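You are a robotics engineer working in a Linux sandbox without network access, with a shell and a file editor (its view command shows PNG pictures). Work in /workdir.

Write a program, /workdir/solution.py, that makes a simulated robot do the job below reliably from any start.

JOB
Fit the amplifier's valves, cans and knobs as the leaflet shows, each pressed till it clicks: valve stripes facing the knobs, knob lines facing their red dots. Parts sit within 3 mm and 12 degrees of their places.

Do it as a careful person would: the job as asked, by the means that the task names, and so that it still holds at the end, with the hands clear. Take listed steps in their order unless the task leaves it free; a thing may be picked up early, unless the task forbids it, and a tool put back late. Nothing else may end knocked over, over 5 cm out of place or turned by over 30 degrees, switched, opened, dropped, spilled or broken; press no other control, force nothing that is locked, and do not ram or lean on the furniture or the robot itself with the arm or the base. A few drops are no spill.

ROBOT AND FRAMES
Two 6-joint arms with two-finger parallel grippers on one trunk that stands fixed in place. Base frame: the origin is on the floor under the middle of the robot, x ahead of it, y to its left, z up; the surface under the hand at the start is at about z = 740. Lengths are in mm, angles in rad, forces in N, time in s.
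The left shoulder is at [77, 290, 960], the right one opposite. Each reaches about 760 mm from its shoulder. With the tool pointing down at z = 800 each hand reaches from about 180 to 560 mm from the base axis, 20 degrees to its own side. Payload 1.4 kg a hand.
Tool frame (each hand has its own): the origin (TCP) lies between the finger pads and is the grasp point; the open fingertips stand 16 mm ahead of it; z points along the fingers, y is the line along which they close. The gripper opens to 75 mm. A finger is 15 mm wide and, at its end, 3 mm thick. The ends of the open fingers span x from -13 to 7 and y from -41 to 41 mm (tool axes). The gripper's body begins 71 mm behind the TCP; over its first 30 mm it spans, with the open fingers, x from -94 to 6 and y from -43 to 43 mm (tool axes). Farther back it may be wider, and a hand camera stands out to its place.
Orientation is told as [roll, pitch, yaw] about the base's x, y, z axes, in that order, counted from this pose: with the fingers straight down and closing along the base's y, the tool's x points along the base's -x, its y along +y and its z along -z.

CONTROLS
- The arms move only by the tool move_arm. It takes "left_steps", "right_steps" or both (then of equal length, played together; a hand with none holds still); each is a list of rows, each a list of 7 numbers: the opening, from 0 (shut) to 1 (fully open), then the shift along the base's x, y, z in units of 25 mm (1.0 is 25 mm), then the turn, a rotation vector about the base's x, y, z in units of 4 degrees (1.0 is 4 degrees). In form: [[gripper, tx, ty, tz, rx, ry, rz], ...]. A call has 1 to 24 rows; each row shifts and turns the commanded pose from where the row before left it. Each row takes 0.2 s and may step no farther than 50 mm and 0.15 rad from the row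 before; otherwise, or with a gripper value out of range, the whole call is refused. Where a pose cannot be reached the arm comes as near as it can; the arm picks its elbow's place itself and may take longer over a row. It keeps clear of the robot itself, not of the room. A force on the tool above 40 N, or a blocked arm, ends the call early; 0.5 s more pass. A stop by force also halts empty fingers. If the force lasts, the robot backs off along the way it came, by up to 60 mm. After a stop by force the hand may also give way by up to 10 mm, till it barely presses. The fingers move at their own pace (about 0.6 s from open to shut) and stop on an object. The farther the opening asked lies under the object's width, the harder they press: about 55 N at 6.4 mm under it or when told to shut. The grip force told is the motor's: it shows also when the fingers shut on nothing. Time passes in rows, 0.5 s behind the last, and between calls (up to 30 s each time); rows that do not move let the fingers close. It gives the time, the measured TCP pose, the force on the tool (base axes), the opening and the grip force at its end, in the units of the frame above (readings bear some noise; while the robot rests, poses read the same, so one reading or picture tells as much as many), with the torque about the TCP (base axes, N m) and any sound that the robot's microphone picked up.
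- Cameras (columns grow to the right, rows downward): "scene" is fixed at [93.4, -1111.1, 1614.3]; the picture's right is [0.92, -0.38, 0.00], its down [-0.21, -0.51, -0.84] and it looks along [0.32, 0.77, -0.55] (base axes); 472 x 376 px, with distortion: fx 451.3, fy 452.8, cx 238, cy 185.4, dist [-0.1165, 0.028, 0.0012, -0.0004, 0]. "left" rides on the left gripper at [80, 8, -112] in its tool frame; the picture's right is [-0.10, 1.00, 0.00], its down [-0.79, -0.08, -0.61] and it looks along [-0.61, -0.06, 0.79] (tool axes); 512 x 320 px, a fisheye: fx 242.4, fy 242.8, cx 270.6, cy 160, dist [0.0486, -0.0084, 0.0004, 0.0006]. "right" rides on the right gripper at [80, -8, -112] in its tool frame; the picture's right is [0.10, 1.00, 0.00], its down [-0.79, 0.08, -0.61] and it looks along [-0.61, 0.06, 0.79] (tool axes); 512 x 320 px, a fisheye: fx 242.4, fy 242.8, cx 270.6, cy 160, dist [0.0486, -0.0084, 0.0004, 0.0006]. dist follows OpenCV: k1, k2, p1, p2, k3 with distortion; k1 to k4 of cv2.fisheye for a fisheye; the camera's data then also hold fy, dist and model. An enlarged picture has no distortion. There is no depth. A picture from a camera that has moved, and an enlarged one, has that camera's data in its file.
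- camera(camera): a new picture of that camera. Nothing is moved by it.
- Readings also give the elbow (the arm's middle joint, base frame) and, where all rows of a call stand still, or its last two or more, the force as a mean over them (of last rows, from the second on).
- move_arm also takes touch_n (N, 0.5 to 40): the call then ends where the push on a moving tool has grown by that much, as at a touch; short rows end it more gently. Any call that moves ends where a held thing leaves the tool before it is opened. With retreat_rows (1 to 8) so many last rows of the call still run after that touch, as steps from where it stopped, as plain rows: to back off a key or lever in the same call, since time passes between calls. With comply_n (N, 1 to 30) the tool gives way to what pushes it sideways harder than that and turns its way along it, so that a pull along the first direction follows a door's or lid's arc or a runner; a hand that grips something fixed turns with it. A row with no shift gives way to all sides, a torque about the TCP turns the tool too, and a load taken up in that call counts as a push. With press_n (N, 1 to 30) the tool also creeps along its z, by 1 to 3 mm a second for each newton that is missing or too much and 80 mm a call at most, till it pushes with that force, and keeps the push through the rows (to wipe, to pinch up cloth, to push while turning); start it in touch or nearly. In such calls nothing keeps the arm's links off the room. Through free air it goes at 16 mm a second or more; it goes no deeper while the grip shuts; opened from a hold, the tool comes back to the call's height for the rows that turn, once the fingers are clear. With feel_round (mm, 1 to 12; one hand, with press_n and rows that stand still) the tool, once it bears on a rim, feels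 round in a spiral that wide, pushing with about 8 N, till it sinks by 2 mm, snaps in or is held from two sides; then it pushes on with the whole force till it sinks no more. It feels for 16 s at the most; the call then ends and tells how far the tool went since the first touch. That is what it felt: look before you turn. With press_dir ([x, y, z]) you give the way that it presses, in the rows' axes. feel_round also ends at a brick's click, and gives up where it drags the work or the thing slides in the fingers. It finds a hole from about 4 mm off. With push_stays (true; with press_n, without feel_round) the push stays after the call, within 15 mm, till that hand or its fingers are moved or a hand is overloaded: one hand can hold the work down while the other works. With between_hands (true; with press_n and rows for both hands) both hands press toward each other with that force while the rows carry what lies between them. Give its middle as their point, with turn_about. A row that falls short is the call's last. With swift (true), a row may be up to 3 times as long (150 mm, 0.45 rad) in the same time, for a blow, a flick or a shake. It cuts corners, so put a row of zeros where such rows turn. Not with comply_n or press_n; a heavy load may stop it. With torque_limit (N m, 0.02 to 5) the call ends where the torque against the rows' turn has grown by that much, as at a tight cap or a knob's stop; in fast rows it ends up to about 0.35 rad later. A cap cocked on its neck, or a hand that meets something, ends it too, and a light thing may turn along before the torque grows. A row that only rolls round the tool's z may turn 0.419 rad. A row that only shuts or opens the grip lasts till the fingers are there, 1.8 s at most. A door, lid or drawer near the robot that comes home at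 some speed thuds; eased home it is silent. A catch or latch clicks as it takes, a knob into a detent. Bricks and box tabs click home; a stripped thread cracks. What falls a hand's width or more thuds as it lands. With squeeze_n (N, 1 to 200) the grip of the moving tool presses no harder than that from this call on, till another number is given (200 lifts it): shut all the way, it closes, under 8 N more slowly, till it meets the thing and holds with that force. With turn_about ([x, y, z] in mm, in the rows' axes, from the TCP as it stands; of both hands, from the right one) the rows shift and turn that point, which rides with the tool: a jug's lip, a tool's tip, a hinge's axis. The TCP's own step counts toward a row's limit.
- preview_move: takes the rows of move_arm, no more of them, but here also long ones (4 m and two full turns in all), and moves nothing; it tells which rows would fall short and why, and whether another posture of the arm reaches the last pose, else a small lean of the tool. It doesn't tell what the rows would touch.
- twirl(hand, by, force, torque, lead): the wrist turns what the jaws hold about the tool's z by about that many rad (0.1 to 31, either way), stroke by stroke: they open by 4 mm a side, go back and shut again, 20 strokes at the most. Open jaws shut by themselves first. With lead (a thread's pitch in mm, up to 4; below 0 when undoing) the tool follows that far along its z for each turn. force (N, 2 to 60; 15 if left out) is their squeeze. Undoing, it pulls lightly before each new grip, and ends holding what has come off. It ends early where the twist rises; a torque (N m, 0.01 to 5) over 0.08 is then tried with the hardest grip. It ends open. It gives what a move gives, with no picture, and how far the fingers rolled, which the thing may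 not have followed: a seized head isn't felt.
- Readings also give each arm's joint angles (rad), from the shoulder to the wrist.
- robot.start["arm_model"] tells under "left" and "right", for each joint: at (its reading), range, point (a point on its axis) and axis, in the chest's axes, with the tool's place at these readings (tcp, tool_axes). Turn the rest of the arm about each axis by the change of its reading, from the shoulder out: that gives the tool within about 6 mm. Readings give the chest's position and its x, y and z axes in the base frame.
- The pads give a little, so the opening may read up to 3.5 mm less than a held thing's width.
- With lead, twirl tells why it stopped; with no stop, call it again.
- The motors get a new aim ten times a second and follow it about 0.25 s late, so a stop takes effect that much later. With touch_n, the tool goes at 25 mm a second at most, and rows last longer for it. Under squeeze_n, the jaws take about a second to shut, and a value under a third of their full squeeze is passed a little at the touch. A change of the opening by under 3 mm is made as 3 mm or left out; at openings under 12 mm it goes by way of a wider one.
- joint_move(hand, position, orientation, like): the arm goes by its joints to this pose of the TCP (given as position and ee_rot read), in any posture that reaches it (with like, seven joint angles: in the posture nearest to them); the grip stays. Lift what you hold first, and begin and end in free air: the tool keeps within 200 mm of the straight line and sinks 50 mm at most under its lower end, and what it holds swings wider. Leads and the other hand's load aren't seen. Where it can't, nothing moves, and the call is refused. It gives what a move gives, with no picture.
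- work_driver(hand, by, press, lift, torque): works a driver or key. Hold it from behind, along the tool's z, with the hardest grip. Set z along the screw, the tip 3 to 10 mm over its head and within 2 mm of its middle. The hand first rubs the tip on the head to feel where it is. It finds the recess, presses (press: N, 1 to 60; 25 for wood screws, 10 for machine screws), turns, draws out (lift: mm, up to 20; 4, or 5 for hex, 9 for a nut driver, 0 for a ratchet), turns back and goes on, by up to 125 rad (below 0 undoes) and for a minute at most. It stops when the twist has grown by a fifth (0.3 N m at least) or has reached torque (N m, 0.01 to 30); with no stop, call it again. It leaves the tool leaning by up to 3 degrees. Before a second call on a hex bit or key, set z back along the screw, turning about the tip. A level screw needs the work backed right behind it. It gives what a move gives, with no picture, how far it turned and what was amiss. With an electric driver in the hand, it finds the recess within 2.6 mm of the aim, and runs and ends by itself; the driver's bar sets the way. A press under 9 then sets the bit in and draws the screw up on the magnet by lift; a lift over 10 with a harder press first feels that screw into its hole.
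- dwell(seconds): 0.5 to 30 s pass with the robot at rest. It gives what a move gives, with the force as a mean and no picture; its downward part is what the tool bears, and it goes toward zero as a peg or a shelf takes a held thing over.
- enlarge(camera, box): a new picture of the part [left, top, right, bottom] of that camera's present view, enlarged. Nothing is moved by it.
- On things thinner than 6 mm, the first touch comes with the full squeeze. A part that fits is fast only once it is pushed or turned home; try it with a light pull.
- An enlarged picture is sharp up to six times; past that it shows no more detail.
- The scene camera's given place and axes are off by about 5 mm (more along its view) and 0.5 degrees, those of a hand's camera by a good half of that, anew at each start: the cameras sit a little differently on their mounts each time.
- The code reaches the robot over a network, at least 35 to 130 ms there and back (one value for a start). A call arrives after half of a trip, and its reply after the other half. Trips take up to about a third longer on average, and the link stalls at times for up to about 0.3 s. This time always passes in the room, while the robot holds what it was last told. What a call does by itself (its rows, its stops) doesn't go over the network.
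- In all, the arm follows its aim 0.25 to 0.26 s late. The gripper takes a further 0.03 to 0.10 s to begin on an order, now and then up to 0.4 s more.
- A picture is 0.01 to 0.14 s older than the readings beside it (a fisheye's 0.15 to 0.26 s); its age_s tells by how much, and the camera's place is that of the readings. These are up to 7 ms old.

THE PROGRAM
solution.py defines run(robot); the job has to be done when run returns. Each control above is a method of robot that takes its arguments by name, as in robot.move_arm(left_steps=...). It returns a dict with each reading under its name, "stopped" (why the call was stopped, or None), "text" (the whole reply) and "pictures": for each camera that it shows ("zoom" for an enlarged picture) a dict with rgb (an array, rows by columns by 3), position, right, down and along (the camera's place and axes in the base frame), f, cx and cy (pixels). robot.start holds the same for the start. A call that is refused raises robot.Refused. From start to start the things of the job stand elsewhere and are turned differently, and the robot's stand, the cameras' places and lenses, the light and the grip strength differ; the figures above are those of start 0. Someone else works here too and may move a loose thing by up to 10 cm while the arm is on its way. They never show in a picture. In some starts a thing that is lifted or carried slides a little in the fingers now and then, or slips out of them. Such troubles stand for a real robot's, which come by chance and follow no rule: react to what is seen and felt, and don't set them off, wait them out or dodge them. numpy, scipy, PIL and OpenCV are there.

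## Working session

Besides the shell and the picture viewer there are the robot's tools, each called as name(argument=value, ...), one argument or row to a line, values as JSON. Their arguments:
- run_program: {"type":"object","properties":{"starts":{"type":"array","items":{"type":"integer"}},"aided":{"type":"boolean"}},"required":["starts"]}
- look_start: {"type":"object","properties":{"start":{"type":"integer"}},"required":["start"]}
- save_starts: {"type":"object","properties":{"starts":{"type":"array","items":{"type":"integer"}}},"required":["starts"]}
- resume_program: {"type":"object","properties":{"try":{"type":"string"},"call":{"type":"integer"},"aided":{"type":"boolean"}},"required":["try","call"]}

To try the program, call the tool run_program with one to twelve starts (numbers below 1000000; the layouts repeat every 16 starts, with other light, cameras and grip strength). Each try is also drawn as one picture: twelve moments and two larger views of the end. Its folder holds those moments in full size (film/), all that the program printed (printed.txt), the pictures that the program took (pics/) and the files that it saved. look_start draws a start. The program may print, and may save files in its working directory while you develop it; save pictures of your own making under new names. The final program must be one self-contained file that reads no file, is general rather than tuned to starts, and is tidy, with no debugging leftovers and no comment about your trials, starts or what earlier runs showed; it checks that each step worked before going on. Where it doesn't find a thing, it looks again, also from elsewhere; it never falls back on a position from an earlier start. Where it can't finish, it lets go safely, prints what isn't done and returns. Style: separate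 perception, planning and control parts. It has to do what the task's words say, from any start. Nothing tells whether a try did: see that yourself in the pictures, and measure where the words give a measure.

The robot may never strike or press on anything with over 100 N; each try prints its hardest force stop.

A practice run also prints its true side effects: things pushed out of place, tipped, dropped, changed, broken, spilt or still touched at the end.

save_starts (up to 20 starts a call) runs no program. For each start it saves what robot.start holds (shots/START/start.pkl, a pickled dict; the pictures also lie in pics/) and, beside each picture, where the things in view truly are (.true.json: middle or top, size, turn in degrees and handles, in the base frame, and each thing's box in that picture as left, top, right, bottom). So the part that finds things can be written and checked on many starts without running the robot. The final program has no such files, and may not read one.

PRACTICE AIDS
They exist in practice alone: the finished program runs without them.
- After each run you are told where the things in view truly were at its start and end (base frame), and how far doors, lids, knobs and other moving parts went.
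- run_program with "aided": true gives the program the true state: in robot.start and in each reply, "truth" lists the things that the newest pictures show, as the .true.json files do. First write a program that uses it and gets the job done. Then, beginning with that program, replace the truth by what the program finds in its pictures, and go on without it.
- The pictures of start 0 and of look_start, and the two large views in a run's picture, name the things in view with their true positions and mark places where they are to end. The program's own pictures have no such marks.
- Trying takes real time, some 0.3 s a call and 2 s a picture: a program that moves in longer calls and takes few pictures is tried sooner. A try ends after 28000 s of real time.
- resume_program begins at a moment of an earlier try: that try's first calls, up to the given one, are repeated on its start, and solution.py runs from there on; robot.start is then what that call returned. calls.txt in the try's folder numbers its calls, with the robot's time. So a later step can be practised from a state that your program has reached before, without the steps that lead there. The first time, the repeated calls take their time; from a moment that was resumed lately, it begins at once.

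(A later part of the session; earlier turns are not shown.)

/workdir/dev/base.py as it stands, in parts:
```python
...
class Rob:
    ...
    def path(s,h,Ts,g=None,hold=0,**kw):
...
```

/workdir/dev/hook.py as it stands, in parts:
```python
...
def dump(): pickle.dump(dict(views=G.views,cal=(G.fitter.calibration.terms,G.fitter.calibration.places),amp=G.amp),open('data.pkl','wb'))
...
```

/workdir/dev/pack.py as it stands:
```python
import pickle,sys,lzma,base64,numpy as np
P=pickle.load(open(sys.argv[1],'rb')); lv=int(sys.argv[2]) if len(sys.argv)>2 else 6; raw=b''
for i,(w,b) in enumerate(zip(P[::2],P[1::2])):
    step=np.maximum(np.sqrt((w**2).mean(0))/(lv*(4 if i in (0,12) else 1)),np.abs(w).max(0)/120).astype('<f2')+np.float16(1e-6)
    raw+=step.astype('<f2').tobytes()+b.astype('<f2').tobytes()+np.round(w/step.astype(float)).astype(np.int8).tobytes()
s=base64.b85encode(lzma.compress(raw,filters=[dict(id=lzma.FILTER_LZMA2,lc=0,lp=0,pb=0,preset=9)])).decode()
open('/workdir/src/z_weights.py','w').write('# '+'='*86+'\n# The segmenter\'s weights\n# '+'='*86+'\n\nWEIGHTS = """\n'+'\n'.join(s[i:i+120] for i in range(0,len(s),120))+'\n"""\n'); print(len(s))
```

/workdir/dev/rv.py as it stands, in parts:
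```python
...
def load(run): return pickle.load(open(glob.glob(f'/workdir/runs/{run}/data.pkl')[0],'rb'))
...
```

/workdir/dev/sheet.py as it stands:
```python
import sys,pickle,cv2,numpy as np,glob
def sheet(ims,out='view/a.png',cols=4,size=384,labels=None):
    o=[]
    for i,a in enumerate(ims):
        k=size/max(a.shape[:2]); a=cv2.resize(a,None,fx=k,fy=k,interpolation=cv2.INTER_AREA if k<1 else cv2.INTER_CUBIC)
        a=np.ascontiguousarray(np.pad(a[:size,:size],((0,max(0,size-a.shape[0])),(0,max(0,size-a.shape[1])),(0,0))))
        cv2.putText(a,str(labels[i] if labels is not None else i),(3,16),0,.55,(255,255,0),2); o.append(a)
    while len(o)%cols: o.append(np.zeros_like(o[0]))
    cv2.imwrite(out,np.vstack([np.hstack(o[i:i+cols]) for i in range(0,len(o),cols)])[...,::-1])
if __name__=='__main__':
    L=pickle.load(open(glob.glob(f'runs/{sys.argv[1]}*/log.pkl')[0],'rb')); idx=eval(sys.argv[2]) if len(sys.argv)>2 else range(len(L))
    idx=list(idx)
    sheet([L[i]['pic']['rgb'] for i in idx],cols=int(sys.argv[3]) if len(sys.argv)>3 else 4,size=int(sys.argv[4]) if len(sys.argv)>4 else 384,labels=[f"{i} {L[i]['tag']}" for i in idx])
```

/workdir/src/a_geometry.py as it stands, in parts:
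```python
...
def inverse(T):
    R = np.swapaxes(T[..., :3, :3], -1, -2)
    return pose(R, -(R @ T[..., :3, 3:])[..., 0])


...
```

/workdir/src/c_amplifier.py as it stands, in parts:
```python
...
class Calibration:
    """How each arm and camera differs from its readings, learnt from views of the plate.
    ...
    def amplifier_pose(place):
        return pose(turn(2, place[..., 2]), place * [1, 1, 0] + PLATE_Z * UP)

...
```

```bash
cd /workdir; cat runs/018_start11/out.txt | cut -c1-220 | head -70; ls runs/018_start11 runs/018_start11/pics | head -20; python - <<'E'
import pickle
d=pickle.load(open('runs/018_start11/data.pkl','rb'))
v=d['views'][36]
print(v['tag'],v['truth'])
E
```

```text
     0 #0    survey 
   158 #72   survey: views 31 boards [array([ 522.6, -270.8]), array([522. , 225.1])] leaf (array([827.5, -30. ]), -98) to[ 424 -319  767] re[607 211 775] po[592 258 800] vo[ 538 -214  766] to[433 172 766] dr[522 260 789
   158 #72   pick_up 
   158 #72    examine rectifier valve left [606.6 210.8 775. ]
   188 #79    examine: v[31, 32, 33] [595.3 198.1 785.6] err[  2.9   3.8 -14.2] tilt 14/0 roll 73 oriented False n=9
   202 #84    sight_in TROUBLE a rectifier valve has moved
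   202 #84   pick_up TROUBLE a rectifier valve has moved
   202 #84   recover 
   203 #85   pick_up 
   203 #85    examine rectifier valve left [595.3 198.1 785.6]
   217 #91    examine: v[35, 36, 37] [593.6 196.5 794.1] err[ 1.2  2.8 -5.8] tilt 10/0 roll -0 oriented False n=9
   224 #94    sight_in TROUBLE a rectifier valve has moved
   224 #94   pick_up TROUBLE a rectifier valve has moved
   224 #94   recover 
   225 #95   pick_up 
   225 #95    examine rectifier valve left [593.6 196.5 794.1]
   239 #101   examine: v[39, 40, 41] [592.7 191.6 799.8] err[ 0.5 -0.9 -0.2] tilt 0/0 roll -6 oriented True n=9
   247 #105   sight_in: v42 shift [ 0.7 -0.9 -1.1] err[ 1.2 -1.9 -1.3] tilt 0/0 roll -6
   257 #112   grip: width 37.7
   259 #114    fit_held: v[(43, 'l')] play 6 d[-0.2  7.5 -9.  11.4  2.1] score 0.81 sight 1.00 err[  5.  -11.8 -10.3] tilt 11/1 roll -5
   259 #114   inspect: oriented True 1.00
   259 #114   fit rectifier valve left z [ 3.2 -0.5 -9.5] cost 1.0
   271 #120    fit_held: v[(45, 'lP'), (46, 'rP')] play 5 d[-0.7 -1.   3.3 11.2 -3.9] score 0.59 sight 1.68 err[ 7.6 -1.4 -8.8] tilt 11/12
   271 #120    fit_held: v[(45, 'lP'), (46, 'rP')] play 14 d[-1.9 -6.9 12.6  6.  -4.6] score 0.69 sight 1.56 err[1.2 0.2 0.5] tilt 7/12
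   284 #131    hover: [ 0.3 -0.8 -0.7  0.1 -0.  -0. ]
   284 #133    fit_held: v[(47, 'lP'), (48, 'rP')] play 2 d[ 1.4 -2.8  1.1  5.6  2. ] score 0.59 sight 1.44 err[-0.1 -1.3  1.4] tilt 6/18
   284 #133    fit_held: v[(47, 'lP'), (48, 'rP')] play 14 d[ 2.  -4.9  6.  31.8  2.8] score 0.63 sight 1.41 err[ 0.7 -1.9  7.3] tilt 32/18
   284 #133   fit TROUBLE the rectifier valve cannot be fitted as it is held
   284 #133  bring_home TROUBLE the rectifier valve cannot be fitted as it is held
   284 #133  recover 
   288 #136    fit_held: v[(49, 'lP')] play 6 d[-0.  -1.3 -6.7  7.6 -1.7] score 0.93 sight 1.00 err[ 3.2 -2.3  1.6] tilt 39/18
   288 #136   inspect: oriented True 0.94
   288 #136   plan_meeting: 7.3
   288 #136   hand_over left
   309 #145    fit_held: v[(50, 'l'), (51, 'rP'), (52, 'r')] play 5 d[-0.1 -1.8 -0.3 -5.6 -0.2] score 0.45 sight 2.76 err[-0.  -2.8 -0.7] tilt 52/48
   309 #145   hand_over TROUBLE the rectifier valve has slid in the left hand
   309 #145  bring_home TROUBLE the rectifier valve has slid in the left hand
   309 #145  recover 
   311 #147    fit_held: v[(53, 'l')] play 6 d[ 0.1 -1.8 -1.8 -6.3  0.4] score 0.77 sight 1.00 err[ 0.3 -4.  -1.5] tilt 51/48
   311 #147   inspect: oriented True 0.94
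   311 #147   plan_meeting: 7.2
   311 #147   hand_over left
   328 #155    fit_held: v[(54, 'l'), (55, 'r'), (56, 'r')] play 5 d[ 0.  -1.  -0.1 -7.5 -0.5] score 0.55 sight 2.64 err[2.8 0.  0.1] tilt 84/41
   344 #166   hand_over TROUBLE the right hand missed the rectifier valve
   344 #166  bring_home TROUBLE the right hand missed the rectifier valve
   344 #166  recover 
   345 #168    fit_held: v[(57, 'l')] play 6 d[ 1.5  0.9  3.3  1.9 -1.5] score 0.53 sight 1.00 err[-1.8 -1.   3.1] tilt 92/40
   345 #168    fit_held: v[(57, 'l')] play 14 d[  0.1  22.7 -10.3  18.4   0.3] score 0.00 sight 0.00 err[12.   2.4 26.5] tilt 108/40
   345 #168   inspect: oriented True 0.94
   345 #168   plan_meeting: 7.1
   345 #168   hand_over left
   356 #175    fit_held: v[(58, 'lP'), (59, 'rP'), (60, 'rP')] play 5 d[-0.5 -7.4 -0.5  2.1 -0.5] score 0.31 sight 2.64 err[20.1  4.1 10.4] tilt 89/35
   356 #175   hand_over TROUBLE the rectifier valve has slid in the left hand
   356 #175  bring_home TROUBLE the rectifier valve has slid in the left hand
   356 #175  recover 
   358 #177    fit_held: v[(61, 'lP')] play 6 d[ -1.1 -17.1  -4.4  -8.5  -0.1] score 0.00 sight 0.00 err[22.9 -1.4  0.6] tilt 79/35
   358 #177   inspect: oriented True 0.93
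   358 #177   plan_meeting: 7.1
   358 #177   hand_over left
   373 #185    fit_held: v[(62, 'l'), (63, 'rP'), (64, 'r')] play 5 d[1.6 4.6 0.7 3.7 0.4] score 0.24 sight 1.81 err[ 20.6 -15.6  -2.9] tilt 74/67
   373 #185   hand_over TROUBLE the rectifier valve has slid in the left hand
   373 #185  bring_home TROUBLE the rectifier valve has slid in the left hand
   373 #185  recover 
   374 #187    fit_held: v[(65, 'l')] play 6 d[-0.8  1.7  3.2  1.1 -0.3] score 0.00 sight 0.00 err[ 15.8 -14.   -5.1] tilt 73/67
   374 #187   inspect: oriented True 0.93
   374 #187   plan_meeting: 7.1
   374 #187   hand_over left
   389 #195    fit_held: v[(66, 'l'), (67, 'rP'), (68, 'rP')] play 5 d[ 2.5 -4.4  0.1 -5.4  0.8] score 0.45 sight 2.87 err[  9.9  -9.7 -15.5] tilt 37/58
   389 #195   hand_over TROUBLE the rectifier valve has slid in the left hand
   389 #195  bring_home TROUBLE the rectifier valve has slid in the left hand
runs/018_start11:
calls.txt
data.pkl
film
film.png
out.txt
pics
printed.txt
solution.py

runs/018_start11/pics:
000_left.json
000_left.png
000_right.json
000_right.png
000_scene.json
000_scene.png
003_zoom.json
003_zoom.png
007_zoom.json
examine [{'name': 'valve amplifier', 'centre': [510.0, 17.0, 796.0], 'size': [304.0, 202.0, 113.0], 'yaw': -4.0, 'tilt': 0, 'foot_top_z': [740.0, 853.0]}, {'name': 'rectifier valve', 'centre': [595.0, 186.0, 793.0], 'size': [39.0, 39.0, 98.0], 'yaw': -55.0, 'tilt': 0, 'foot_top_z': [744.0, 842.0]}, {'name': 'power valve', 'centre': [595.0, 254.0, 794.0], 'size': [30.0, 30.0, 100.0], 'yaw': -110.0, 'tilt': 0, 'foot_top_z': [744.0, 844.0]}, {'name': 'power valve', 'centre': [592.0, -308.0, 794.0], 'size': [30.0, 30.0, 100.0], 'yaw': -40.0, 'tilt': 0, 'foot_top_z': [744.0, 844.0]}, {'name': 'driver valve', 'centre': [525.0, 254.0,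 781.0], 'size': [30.0, 30.0, 74.0], 'yaw': -75.0, 'tilt': 0, 'foot_top_z': [744.0, 818.0]}, {'name': 'driver valve', 'centre': [483.0, -397.0, 755.0], 'size': [30.0, 30.0, 74.0], 'yaw': -3.0, 'tilt': 93, 'foot_top_z': [732.0, 778.0]}, {'name': 'screening can', 'centre': [525.0, 186.0, 792.0], 'size': [44.0, 44.0, 69.0], 'yaw': -90.0, 'tilt': 0, 'foot_top_z': [758.0, 827.0]}, {'name': 'screening can', 'centre': [608.0, -219.0, 780.0], 'size': [44.0, 44.0, 69.0], 'yaw': -84.0, 'tilt': 90, 'foot_top_z': [758.0, 802.0]}, {'name': 'tone knob', 'centre': [435.0, 169.0, 767.0], 'size': [25.0, 25.0, 18.0], 'yaw': -70.0, 'tilt': 0, 'foot_top_z': [758.0, 776.0]}, {'name': 'volume knob', 'centre': [537.0, -217.0, 767.0], 'size': [34.0, 34.0, 18.0], 'yaw': 83.0, 'tilt': 0, 'foot_top_z': [758.0, 776.0]}, {'name': 'tone knob', 'centre': [423.0, -321.0, 767.0], 'size': [25.0, 25.0, 18.0], 'yaw': -23.0, 'tilt': 0, 'foot_top_z': [758.0, 776.0]}, {'name': 'valve board', 'centre': [525.0, 220.0, 749.0], 'size': [130.0, 200.0, 18.0], 'yaw': -90.0, 'tilt': 0, 'foot_top_z': [740.0, 758.0]}, {'name': 'amplifier leaflet', 'centre': [801.0, -48.0, 873.0], 'size': [420.0, 193.0, 265.0], 'yaw': -88.0, 'tilt': 0, 'foot_top_z': [740.0, 1005.0]}, {'name': 'knob board', 'centre': [522.0, -274.0, 749.0], 'size': [130.0, 200.0, 18.0], 'yaw': -90.0, 'tilt': 0, 'foot_top_z': [740.0, 758.0]}]
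```

```bash
cd /workdir; cat dev/src_old/d_parts.py | head -120; cat dev/label2.py; cat dev/t26.py | head -20
```

```text
# ======================================================================================
# Perception: fitting a part's outline and mark to pictures
# ======================================================================================

def hidden(eyes, points, solids, balls):
    """Whether the sight line from each eye to each point is cut by a solid or a ball."""
    eyes, points = np.broadcast_arrays(eyes, points)
    length = np.linalg.norm(eyes - points, axis=-1, keepdims=True)
    back = (eyes - points) / length
    cut = np.zeros(length.shape[:-1], bool)
    samples = points[..., None, :] + back[..., None, :] * np.minimum(np.arange(4, 200, 5), length)[..., None]
    for solid in solids:
        cut |= solid.distance(samples).min(-1) < 0
    if balls is not None:
        centres, radii = balls
        along = np.clip(back @ centres.T - np.sum(back * points, -1, keepdims=True), 0, length)
        square = np.sum(points**2, -1, keepdims=True) + np.sum(centres**2, -1) - 2 * points @ centres.T \
            - 2 * along * (back @ centres.T - np.sum(back * points, -1, keepdims=True)) + along**2
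        cut |= np.any((square < (radii + 1.5)**2) & (along < length - 45), -1)
    return cut


CIRCLE = np.stack([np.cos(np.arange(72) * 5 * DEG), np.sin(np.arange(72) * 5 * DEG), np.zeros(72)], 1)


def lathe(profile):
    return (profile[:, 0, None, None] * CIRCLE + profile[:, 1, None, None] * UP).reshape(-1, 3)


def hull_points(view, T, points, spacing):
    """Evenly spaced points on the outline of a convex body, and their outward normals in the picture."""
    pixels = view.project(apply(T, points))
    ring = cv2.convexHull(pixels.astype(np.float32), returnPoints=False)[:, 0]
    ring = np.append(ring, ring[0])
    along = np.concatenate([[0], np.cumsum(np.linalg.norm(np.diff(points[ring], axis=0), axis=1))])
    marks = np.arange(spacing / 2, along[-1], spacing)
    side = np.searchsorted(along, marks) - 1
    tangent = unit(pixels[ring[side + 1]] - pixels[ring[side]])
    return np.stack([np.interp(marks, along, column) for column in points[ring].T], 1), tangent[:, ::-1] * [1, -1]


def contour(kind, T, view, spacing=2.0):
    """Where edges of a part should show: points in its frame, normals in the picture, and how much each counts."""
    eye = apply(inverse(T), view.camera[:3, 3])
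    lines = [hull_points(view, T, lathe(profile), spacing) for profile in kind.pieces]
    trust = [np.ones(len(points)) for points, _ in lines]
    if kind.is_valve:
        base = kind.pieces[0][-1, 1]
        facing = lines[0][0][:, :2] @ unit(eye[:2])
        trust[0][(lines[0][0][:, 2] > base - 0.5) & (facing < 0)] = 0.3
        trust[0][(lines[0][0][:, 2] < 0.5) & (facing > 0) & (eye[2] < 0)] = 0
        trust[1] = 0.6 * (lines[1][0][:, 2] > base + 5)
    for radius, height, side in kind.rims:
        if (eye[2] - height) * side > 0.12 * np.hypot(*eye[:2]):
            lines.append(hull_points(view, T, radius * CIRCLE + height * UP, spacing))
            near = lines[-1][0][:, :2] @ unit(eye[:2]) > 0.3 * radius
            trust.append(0.7 * (near | (radius < kind.width / 2 - 4)))
    trust = np.concatenate(trust)
    return *(np.vstack(column)[trust > 0] for column in zip(*lines)), trust[trust > 0]


def edge_offsets(view, pixels, normals, scale, reach):
    """How far (mm) along each normal the nearest edge lies, and how sure that is."""
    step = max(reach * scale / 4, 0.6)
    across = np.arange(-11, 12) * step
    beside = np.arange(-2, 3) * scale * 0.45
    grid = pixels[:, None, None] + normals[:, None, None] * across[:, None, None] \
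        + (normals[:, ::-1] * [-1, 1])[:, None, None] * beside[:, None]
    profile = sample(view.blurred(max(0.8, 0.6 * step)), grid).mean(2)
    slope = np.linalg.norm(profile[:, 2:] - profile[:, :-2], axis=-1)
    before, at, after = slope[:, :-2], slope[:, 1:-1], slope[:, 2:]
    peak = (at >= before) & (at > after)
    offset = (across[2:-2] + step * parabola_peak(before, at, after) * peak) / scale
    weight = peak * at**2 / (at**2 + 0.15**2) * np.exp(-0.5 * (offset / reach)**2)
    total = weight.sum(1)
    return (weight * offset).sum(1) / (total + 1e-9), total / (total + 0.15), weight.max(1)


def fit_part(kind, T, views, solids, prior, reaches=(2, 1.4, 1, 0.7, 0.5, 0.35, 0.3)):
    """The pose near T at which the part's edges lie best on those in the views, and the share found.

    prior(T) gives weighted misses of what else is known about the pose.
    """
    steps = np.diag([1e-2] * 3 + [1e-4] * 3)
    for stage, reach in enumerate(reaches):
        if stage in (0, len(reaches) - 3):
            lines = []
            for view in views:
                points, normals, trust = contour(kind, T, view)
                world = apply(T, points)
                seen = view.inside(view.project(world), 4) & ~hidden(view.camera[:3, 3], world, solids, view.balls)
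                if seen.any():
                    lines.append((view, points[seen], normals[seen], trust[seen]))
        near = np.array([T] + [nudged(T, step) for step in steps])
        misses = np.array([prior(moved) for moved in near])
        J = (misses[1:] - misses[0]).T / steps.diagonal()
        H, b = J.T @ J + np.diag([1e-3] * 3 + [1, 1, 1e6]), -J.T @ misses[0]
        found = count = 0
        for view, points, normals, trust in lines:
            pixels = view.project(apply(near, points))
            scale = view.scale(apply(T, kind.middle))
            offset, sure, match = edge_offsets(view, pixels[0], normals, scale, reach)
            J = np.sum((pixels[1:] - pixels[0]) * normals, -1).T / steps.diagonal() / scale
            J[:, 5] = 0
            weight = sure * trust / (4 * reach**2)
            H, b = H + J.T @ (J * weight[:, None]), b + J.T @ (weight * offset)
            found, count = found + match @ trust, count + trust.sum()
        T = nudged(T, np.linalg.solve(H, b))
    return T, found / max(count, 20)


def mark_profile(kind, T, view, solids):
    """How much lighter than its surroundings each degree of a part's round is, or NaN where unseen."""
    angles = np.arange(360) * DEG
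    around = np.stack([np.cos(angles), np.sin(angles), np.zeros(360)], 1)
    if kind.is_valve:
        base = kind.pieces[0][-1, 1]
        patches = [(15.4 * around + z * UP, around) for z in np.linspace(3, base - 2, 8)]
        half = 7
    else:
import os; os.environ['OMP_NUM_THREADS']=os.environ['OPENBLAS_NUM_THREADS']='1'
from data import *
import glob
cv2.setNumThreads(1)
def shift_search(v,kind,T,sol,R=6,line=None):
    P,N,t=line or contour(kind,T,v); Wd=apply(T,P); U=v.project(Wd); ok=v.inside(U,4)&~hidden(v.camera[:3,3],Wd,sol,v.balls); share=ok@t/t.sum()
    if ok.sum()<12: return np.zeros(2),0,0
    U,N,t=U[ok],N[ok],t[ok]; sc=v.scale(Wd.mean(0)); st=max(.25*sc,.5); n=int(R*1.45*sc/st)+3; ac=np.arange(-n,n+1)*st
    g=U[:,None,None]+N[:,None,None]*ac[:,None,None]+(N[:,::-1]*[-1,1])[:,None,None]*(np.arange(-2,3)*sc*.4)[:,None]
    pr=sample(v.blurred(max(.8,.3*sc)),g).mean(2); E=np.linalg.norm(pr[:,2:]-pr[:,:-2],axis=-1)/st*sc*.5
    mx=ndimage.maximum_filter1d(E,7,axis=1); E=(E/(mx+1e-6))**2*mx**2/(mx**2+.15**2)
    r=np.arange(-R,R+.01,.2)*sc; S=np.stack(np.meshgrid(r,r),-1); o=(S@N.T)/st+n-1
    val=sample(E.astype(np.float32),np.stack([o,np.broadcast_to(np.arange(len(N)),o.shape)],-1))@t/t.sum()
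    i=np.unravel_index(np.argmax(val-.1*np.sum((S/sc/R)**2,-1)),val.shape); return S[i],val[i],share
def turned(v,s):
    w=mkview(v.__dict__); w.camera=v.camera@pose(rotation((s[1]/v.f,-s[0]/v.f,0))); return w
def do(p):
    D,cal,V=load_run(p); F=pickle.load(open(p.replace('data.pkl','fit.pkl'),'rb')); H,inst,W,fit=F['H'],F['inst'],F['W'],F['fit']
    for v in V:
        if v.tag=='amp':
            fx=track_plate(v,inverse(cal.amplifier)@v.camera,cal.SCATTER*3)
            if fx: cal.add(v.hand,v.q,v.lag,fx)
    data={h:[np.array(c) for c in zip(*cal.sightings[h])] for h in HANDS}; log=[]
    for rnd in range(3):
        base=amplifier_solids(cal.amplifier)+[board_solid(pose(turn(2,b[2]*DEG),apply(W,np.add(b[1],9*UP)))) for b in inst if 'board' in b[0]]; obs=[]
        for j,(k,o) in enumerate(fit.items()):
            kind=KN[k[0]]; c=apply(o['T'],kind.middle); o['shift']={}
            for i,v in enumerate(V):
                if k in H[i] and v.inside(v.project(c),-10) and v.scale(c)>.55:
                    sol=base+[s for k2 in H[i] if k2!=k and k2 in fit and np.linalg.norm(np.subtract(k2[1],k[1]))<200 for s in part_solids(KN[k2[0]],fit[k2]['T'])[-1:]]
                    s,val,share=shift_search(v,kind,o['T'],sol,[7,4,2.5][rnd]); o['shift'][i]=(s,val,share)
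                    if val>.42 and share>.45: obs.append((i,j,(v.project(c)+s-v.centre)/v.f,np.linalg.norm(s)/v.scale(c)))
        log.append(f"{len(obs)} {np.percentile([o[3] for o in obs],[50,90])}")
        if rnd==2: break
        vi,pj,uv,_=map(np.array,zip(*obs)); C0=np.array([apply(o['T'],KN[k[0]].middle) for k,o in fit.items()]); n=len(cal.EXPECTED)
        Q=np.array([v.q for v in V]); LAG=np.array([v.lag for v in V]); HD=np.array([v.hand for v in V])
        def misses(x):
            terms=cal.EXPECTED+x[:2*n].reshape(2,n)*cal.SPREAD; place=x[2*n:2*n+3]*[1,1,.01]; C=C0+x[2*n+3:].reshape(-1,3); out=[x[:2*n],x[2*n+3:]/8]
            for h,t in zip(HANDS,terms):
                q,lag,seen,w,_=data[h]; e=(w@difference(cal.amplifier_pose(place)@seen,cal.tool(h,q,lag,t)@cal.mount(h,t))[...,None])[...,0]; out.append((e/(1+np.sum(e**2,1,keepdims=True)/30)**.25).ravel())
                m=HD[vi]==h; cam=inverse(cal.tool(h,Q[vi[m]],LAG[vi[m]],t)@cal.mount(h,t)); P=(cam[:,:3,:3]@C[pj[m],:,None])[...,0]+cam[:,:3,3]
                e=(P[:,:2]-uv[m]*P[:,2:])/(.3+P[:,2:]*.0012); out.append((e/(1+np.sum(e**2,1,keepdims=True)/4)**.5).ravel())
            return np.concatenate(out)
        x=least_squares(misses,np.concatenate([(cal.terms[h]-cal.EXPECTED)/cal.SPREAD for h in HANDS]+[cal.places[-1]/[1,1,.01],C0.ravel()*0]),max_nfev=25).x
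        old=cal.amplifier; cal.terms=dict(zip(HANDS,cal.EXPECTED+x[:2*n].reshape(2,n)*cal.SPREAD)); cal.places=[x[2*n:2*n+3]*[1,1,.01]]; W=cal.amplifier@inverse(old)@W
        for v in V:
            c0=v.camera; cal.place(v); v.balls=(apply(v.camera@inverse(c0),v.balls[0]),v.balls[1])
        for (k,o),d in zip(fit.items(),x[2*n+3:].reshape(-1,3)):
            kind=KN[k[0]]; o['T']=shifted(o['T'],d); zc=ZC[k[0][:4]]; c=apply(o['T'],(0,0,zc))
            good=sorted([i for i,(s,val,sh) in o['shift'].items() if sh>.5],key=lambda i:-V[i].scale(c)*o['shift'][i][2]**2)[:6]; o['views']=good or o['views']; vs=[V[i] for i in o['views']]
            cand=[o['T']]+[shifted(T,c-apply(T,(0,0,zc))) for T in init_poses(k,W)[:2+14*(rnd==1 and o['s']<.45)] if 3<k[3]<177]
            def prior(T,s=2): return np.r_[(apply(T,(0,0,zc))-c)/s,(T[2,2]-np.cos(k[3]*DEG))/.02,T[:2,2]/.01*(len(cand)==1)]
            o['T'],o['s']=max((fit_part(kind,T,vs,base,prior,(2,1.4,1,.7,.6,.5)) for T in cand),key=lambda r:r[1]); o['d']=apply(o['T'],(0,0,zc))-apply(W,np.array(k[1],float))
    print(D['S'],log,' '.join(f"{o['s']:.2f}" for k,o in fit.items()),'z',np.array([o['d'][2] for o in fit.values()]).round(0),flush=True)
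    F.update(W=W,cal=(cal.terms,cal.places)); pickle.dump(F,open(p.replace('data.pkl','fit2.pkl'),'wb'))
if __name__=='__main__':
    from multiprocessing import Pool
    Pool(2).map(do,sorted(glob.glob(sys.argv[1])),1)
from lib import *
PAL=np.array([(0,0,0),(160,110,0),(90,90,255),(255,140,0),(0,255,0),(255,0,0),(0,220,255),(255,255,255),(200,0,255),(255,130,170)]+[(70,70,70)]*246,np.uint8)
def show(rgb,L,A):
    im=(rgb*.6+PAL[L]*.4).astype(np.uint8); im[A&1>0]//=np.uint8([1,1,4]); im[A&2>0]//=np.uint8([4,1,1]); im[A&4>0]=(255,255,0); return im
def painted(rgb,lab):
    p=np.dstack([cv2.resize(x,rgb.shape[1::-1]) for x in lab]); return show(rgb,p[...,:10].argmax(-1).astype(np.uint8),((p[...,10:]>127)@[1,2,4]).astype(np.uint8))
if __name__=='__main__':
    import glob
    seg=Segmenter(); rng=np.random.default_rng(int(sys.argv[2])); ims=[]; fs=sorted(glob.glob(sys.argv[1]))
    for n in range(15):
        D=pickle.load(open(fs[n%len(fs)],'rb')); d=D[rng.integers(len(D))]; rgb=cv2.imdecode(d['jpg'],1); ims.append(painted(rgb,seg(rgb,max([p[2] for p in d['parts']]+[1]))))
    sheet(ims,cols=5,size=340)
```

```bash
cd /workdir; cp dev/net3.pkl dev/net3a.pkl; python dev/pack.py dev/net3a.pkl 8; python dev/rv.py 018_start11 "[43,45,46,47,48,51]" 3 480 w
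```

```text
65565
```

View /workdir/view/a.png

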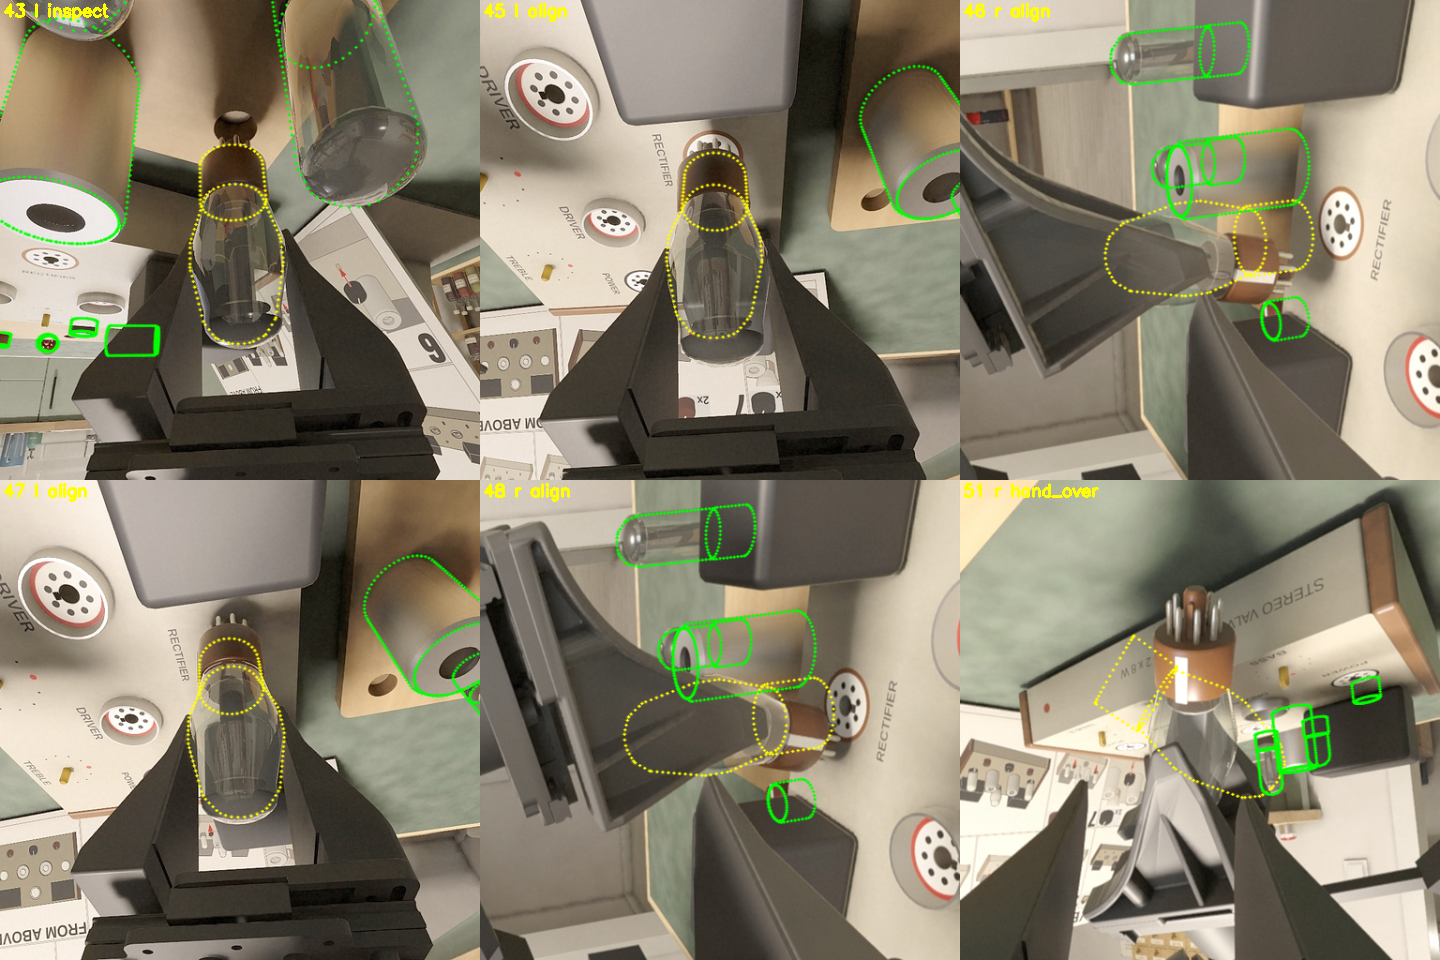

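```bash
cd /workdir; grep -n "rims" -B1 -A3 dev/src_old/b_things.py | head -50; grep -n "def blurred" -A8 dev/src_old/c_amplifier.py; sed -n 120,150p dev/src_old/d_parts.py; cat dev/build.py; python - <<'E'
import pickle
L=pickle.load(open('dev/layouts.pkl','rb')); print(type(L), list(L.keys()) if isinstance(L,dict) else len(L)); x=L[0]; print({k:(type(v)) for k,v in x.items()}); print(x['amp'])
E
tail -1 dev/net3.log
```

```text
17-    pieces: tuple       # the profile of each convex piece, as rows of radius and height
18:    rims: tuple         # (radius, height, 1 if seen from above or -1 if from below) of its other edges
19-    drums: tuple        # (radius, from height, to height) of cylinders that enclose it
20-    grips: tuple        # heights at which the fingers may hold it
21-    width: float        # its diameter there
17:    def blurred(self, sigma):
18-        """The picture's logarithm, smoothed."""
19-        key = round(2 * np.log2(sigma / 0.8))
20-        if key not in self.blurs:
21-            self.blurs = {key: cv2.GaussianBlur(np.log(self.rgb + np.float32(12)), (0, 0), 0.8 * 2**(key / 2))}
22-        return self.blurs[key]
23-
24-    def scale(self, point):
25-        """Pixels to the millimetre at a point."""
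    else:
        patches = [(r * around + kind.top * UP, np.tile(UP, (360, 1))) for r in np.linspace(0.45, 0.85, 8) * kind.width / 2]
        half = int(150 / kind.width)
    points = apply(T, np.array([p for p, _ in patches]))
    facing = np.sum(unit(view.camera[:3, 3] - points) * (np.array([n for _, n in patches]) @ T[:3, :3].T), -1)
    pixels = view.project(points)
    seen = (facing > 0.25) & view.inside(pixels, 2)
    seen[seen] = ~hidden(view.camera[:3, 3], points[seen], solids, view.balls)
    light = sample(view.blurred(0.8), pixels).min(-1)
    middle = ndimage.uniform_filter1d(light, 2 * half - 3, axis=1, mode="wrap")
    sides = [np.roll(ndimage.uniform_filter1d(light, 5, axis=1, mode="wrap"), k, 1) for k in (-half - 4, half + 4)]
    contrast = middle - 0.5 * (sides[0] + sides[1]) - 0.4 * np.abs(sides[0] - sides[1])
    seen = ndimage.minimum_filter1d(seen, 2 * half, axis=1, mode="wrap")
    contrast = np.sort(np.where(seen, contrast, np.inf), 0)
    rows = seen.sum(0)
    return np.where(rows >= 3, contrast[np.maximum(rows - 1, 0) // 3, np.arange(360)], np.nan)


import glob,sys
parts=[open(f).read().strip('\n') for f in sorted(glob.glob('/workdir/src/*.py'))]
s='\n\n\n'.join(parts)+'\n'
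if len(sys.argv)>1: s+='\n\n'+open('/workdir/dev/hook.py').read()+''.join(open(f'/workdir/dev/{a}.py').read() for a in sys.argv[2:])
open('/workdir/solution.py','w').write(s); compile(s,'solution.py','exec'); print(len(s),s.count('\n'))
<class 'dict'> [0, 1, 2, 3, 4, 5, 6, 7, 8, 9, 10, 12, 13, 14, 15, 11]
{'amp': <class 'numpy.ndarray'>, 'boards': <class 'list'>, 'leaf': <class 'numpy.ndarray'>, 'parts': <class 'list'>}
[[-9.97564050e-01 -6.97564737e-02  0.00000000e+00  4.47000000e+02]
 [ 6.97564737e-02 -9.97564050e-01  0.00000000e+00 -8.00000000e+01]
 [ 0.00000000e+00  0.00000000e+00  1.00000000e+00  7.95000000e+02]
 [ 0.00000000e+00  0.00000000e+00  0.00000000e+00  1.00000000e+00]]
12000 2038 [0.3481 0.0149 0.0096 0.0039]
```

```bash
cd /workdir; sed -n 36,75p dev/src_old/b_things.py | cut -c1-200; SRC=/workdir/dev/src_old python - <<'E'
import sys; sys.path.insert(0,'/workdir/dev')
from lib import *
import glob
A={}
for p in sorted(glob.glob('/workdir/runs/01[67]_*/fit2.pkl')):
    F=pickle.load(open(p,'rb')); s=int(p.split('start')[1].split('/')[0])%16
    amp=Calibration.amplifier_pose(F['cal'][1][-1]); T=inverse(F['W'])@amp; A[s]=T
    t=[k for k in F['inst'] if 'valve amp' in k[0]]
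    print(s,T[:3,3],np.degrees(np.arctan2(T[1,0],T[0,0])).round(2),t[:1])
pickle.dump(A,open('/workdir/dev/amps.pkl','wb'))
E
```

```text
        return len(self.pieces) > 1


def valve(name, base, bulb, grips, places, hover):
    bulb = np.array(bulb, float)
    widest = bulb[:, 0].max()
    return Kind(name, (np.array([(15, 0), (15, base)], float), bulb), ((15, base, 1), (15, 0, -1)),
                ((10, -14, 0), (15.5, 0, base), (widest, base, bulb[-1, 1])),
                grips, 2 * widest, places, -np.pi / 2, hover)


def knob(name, radius, places):
    profile = np.array([(radius, 0), (radius, 17), (radius - 1, 18)], float)
    return Kind(name, (profile,), ((radius - 0.5, 17.7, 1), (radius, 0, -1), (4.5, 0, -1)), ((radius, 0, 18),),
                (5, 8, 10, 13), 2 * radius, places, np.pi / 2, 18)


RECTIFIER = valve("rectifier valve", 20, [(13.5, 20), (19.5, 42), (19.5, 52), (14.3, 75), (10, 81), (5, 83.4), (0, 84)],
                  (43, 47, 51), SOCKETS[:1], 16)
POWER = valve("power valve", 20, [(14.7, 23), (14.7, 72), (12.7, 79), (7.4, 84.1), (0, 86)],
              (33, 44, 55, 65), SOCKETS[1:3], 16)
DRIVER = valve("driver valve", 18, [(13.5, 21), (13.5, 48), (11.7, 54), (6.8, 58.4), (0, 60)],
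               (28, 35, 42), SOCKETS[3:], 26)
CAN = Kind("screening can", (np.array([(22, 0), (22, 66), (20, 69)], float),),
           ((20, 69, 1), (8.5, 69, 1), (22, 0, -1)), ((22, 0, 69),), (14, 28, 42, 56), 44, SOCKETS[3:], None, 63)
VOLUME = knob("volume knob", 17, (DIALS[0][:2],))
TONE = knob("tone knob", 12.5, (DIALS[1][:2], DIALS[2][:2]))
KINDS = (RECTIFIER, POWER, DRIVER, CAN, VOLUME, TONE)


@dataclass(eq=False)
class Solid:
    """A box, or a cylinder about its z, given by its middle and its half sizes."""
    pose: np.ndarray
    half: tuple
    round: bool = False

    def distance(self, points):
        x, y, z = np.abs(np.tensordot(self.pose[:3, :3].T, points - self.pose[:3, 3], (1, -1)))
        gaps = [np.hypot(x, y) - self.half[0]] if self.round else [x - self.half[0], y - self.half[1]]
0 [447.43 -80.77 795.  ] 175.63 [('valve amplifier', (447.0, -80.0, 796.0), 176.0, 0)]
1 [523.66   9.86 795.  ] -86.56 [('valve amplifier', (523.0, 10.0, 796.0), -87.0, 0)]
2 [441.17   1.12 795.  ] -2.58 [('valve amplifier', (441.0, 1.0, 796.0), -3.0, 0)]
3 [461.91  80.05 795.  ] -87.34 [('valve amplifier', (462.0, 79.0, 796.0), -87.0, 0)]
4 [448.25  37.55 795.  ] -4.17 [('valve amplifier', (448.0, 38.0, 796.0), -4.0, 0)]
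5 [495.8   12.07 795.  ] 173.31 [('valve amplifier', (496.0, 12.0, 796.0), 173.0, 0)]
6 [523.55 -87.07 795.  ] -89.52 [('valve amplifier', (523.0, -87.0, 796.0), -90.0, 0)]
7 [442.58 106.26 795.  ] 2.43 [('valve amplifier', (443.0, 106.0, 796.0), 3.0, 0)]
8 [451.73  36.03 795.  ] 1.03 [('valve amplifier', (451.0, 36.0, 796.0), 1.0, 0)]
9 [485.08 -31.7  795.  ] -12.82 [('valve amplifier', (484.0, -32.0, 796.0), -13.0, 0)]
10 [465.45  12.37 795.  ] -24.03 [('valve amplifier', (465.0, 12.0, 796.0), -24.0, 0)]
12 [519.44  28.64 795.  ] -2.62 [('valve amplifier', (519.0, 28.0, 796.0), -3.0, 0)]
13 [432.1    1.31 795.  ] -15.22 [('valve amplifier', (432.0, 1.0, 796.0), -15.0, 0)]
14 [525.07 120.15 795.  ] -90.22 [('valve amplifier', (525.0, 120.0, 796.0), -90.0, 0)]
15 [490.54  44.45 795.  ] 6.83 [('valve amplifier', (490.0, 44.0, 796.0), 7.0, 0)]
11 [510.19  16.59 795.  ] -3.82 [('valve amplifier', (510.0, 17.0, 796.0), -4.0, 0)]
```

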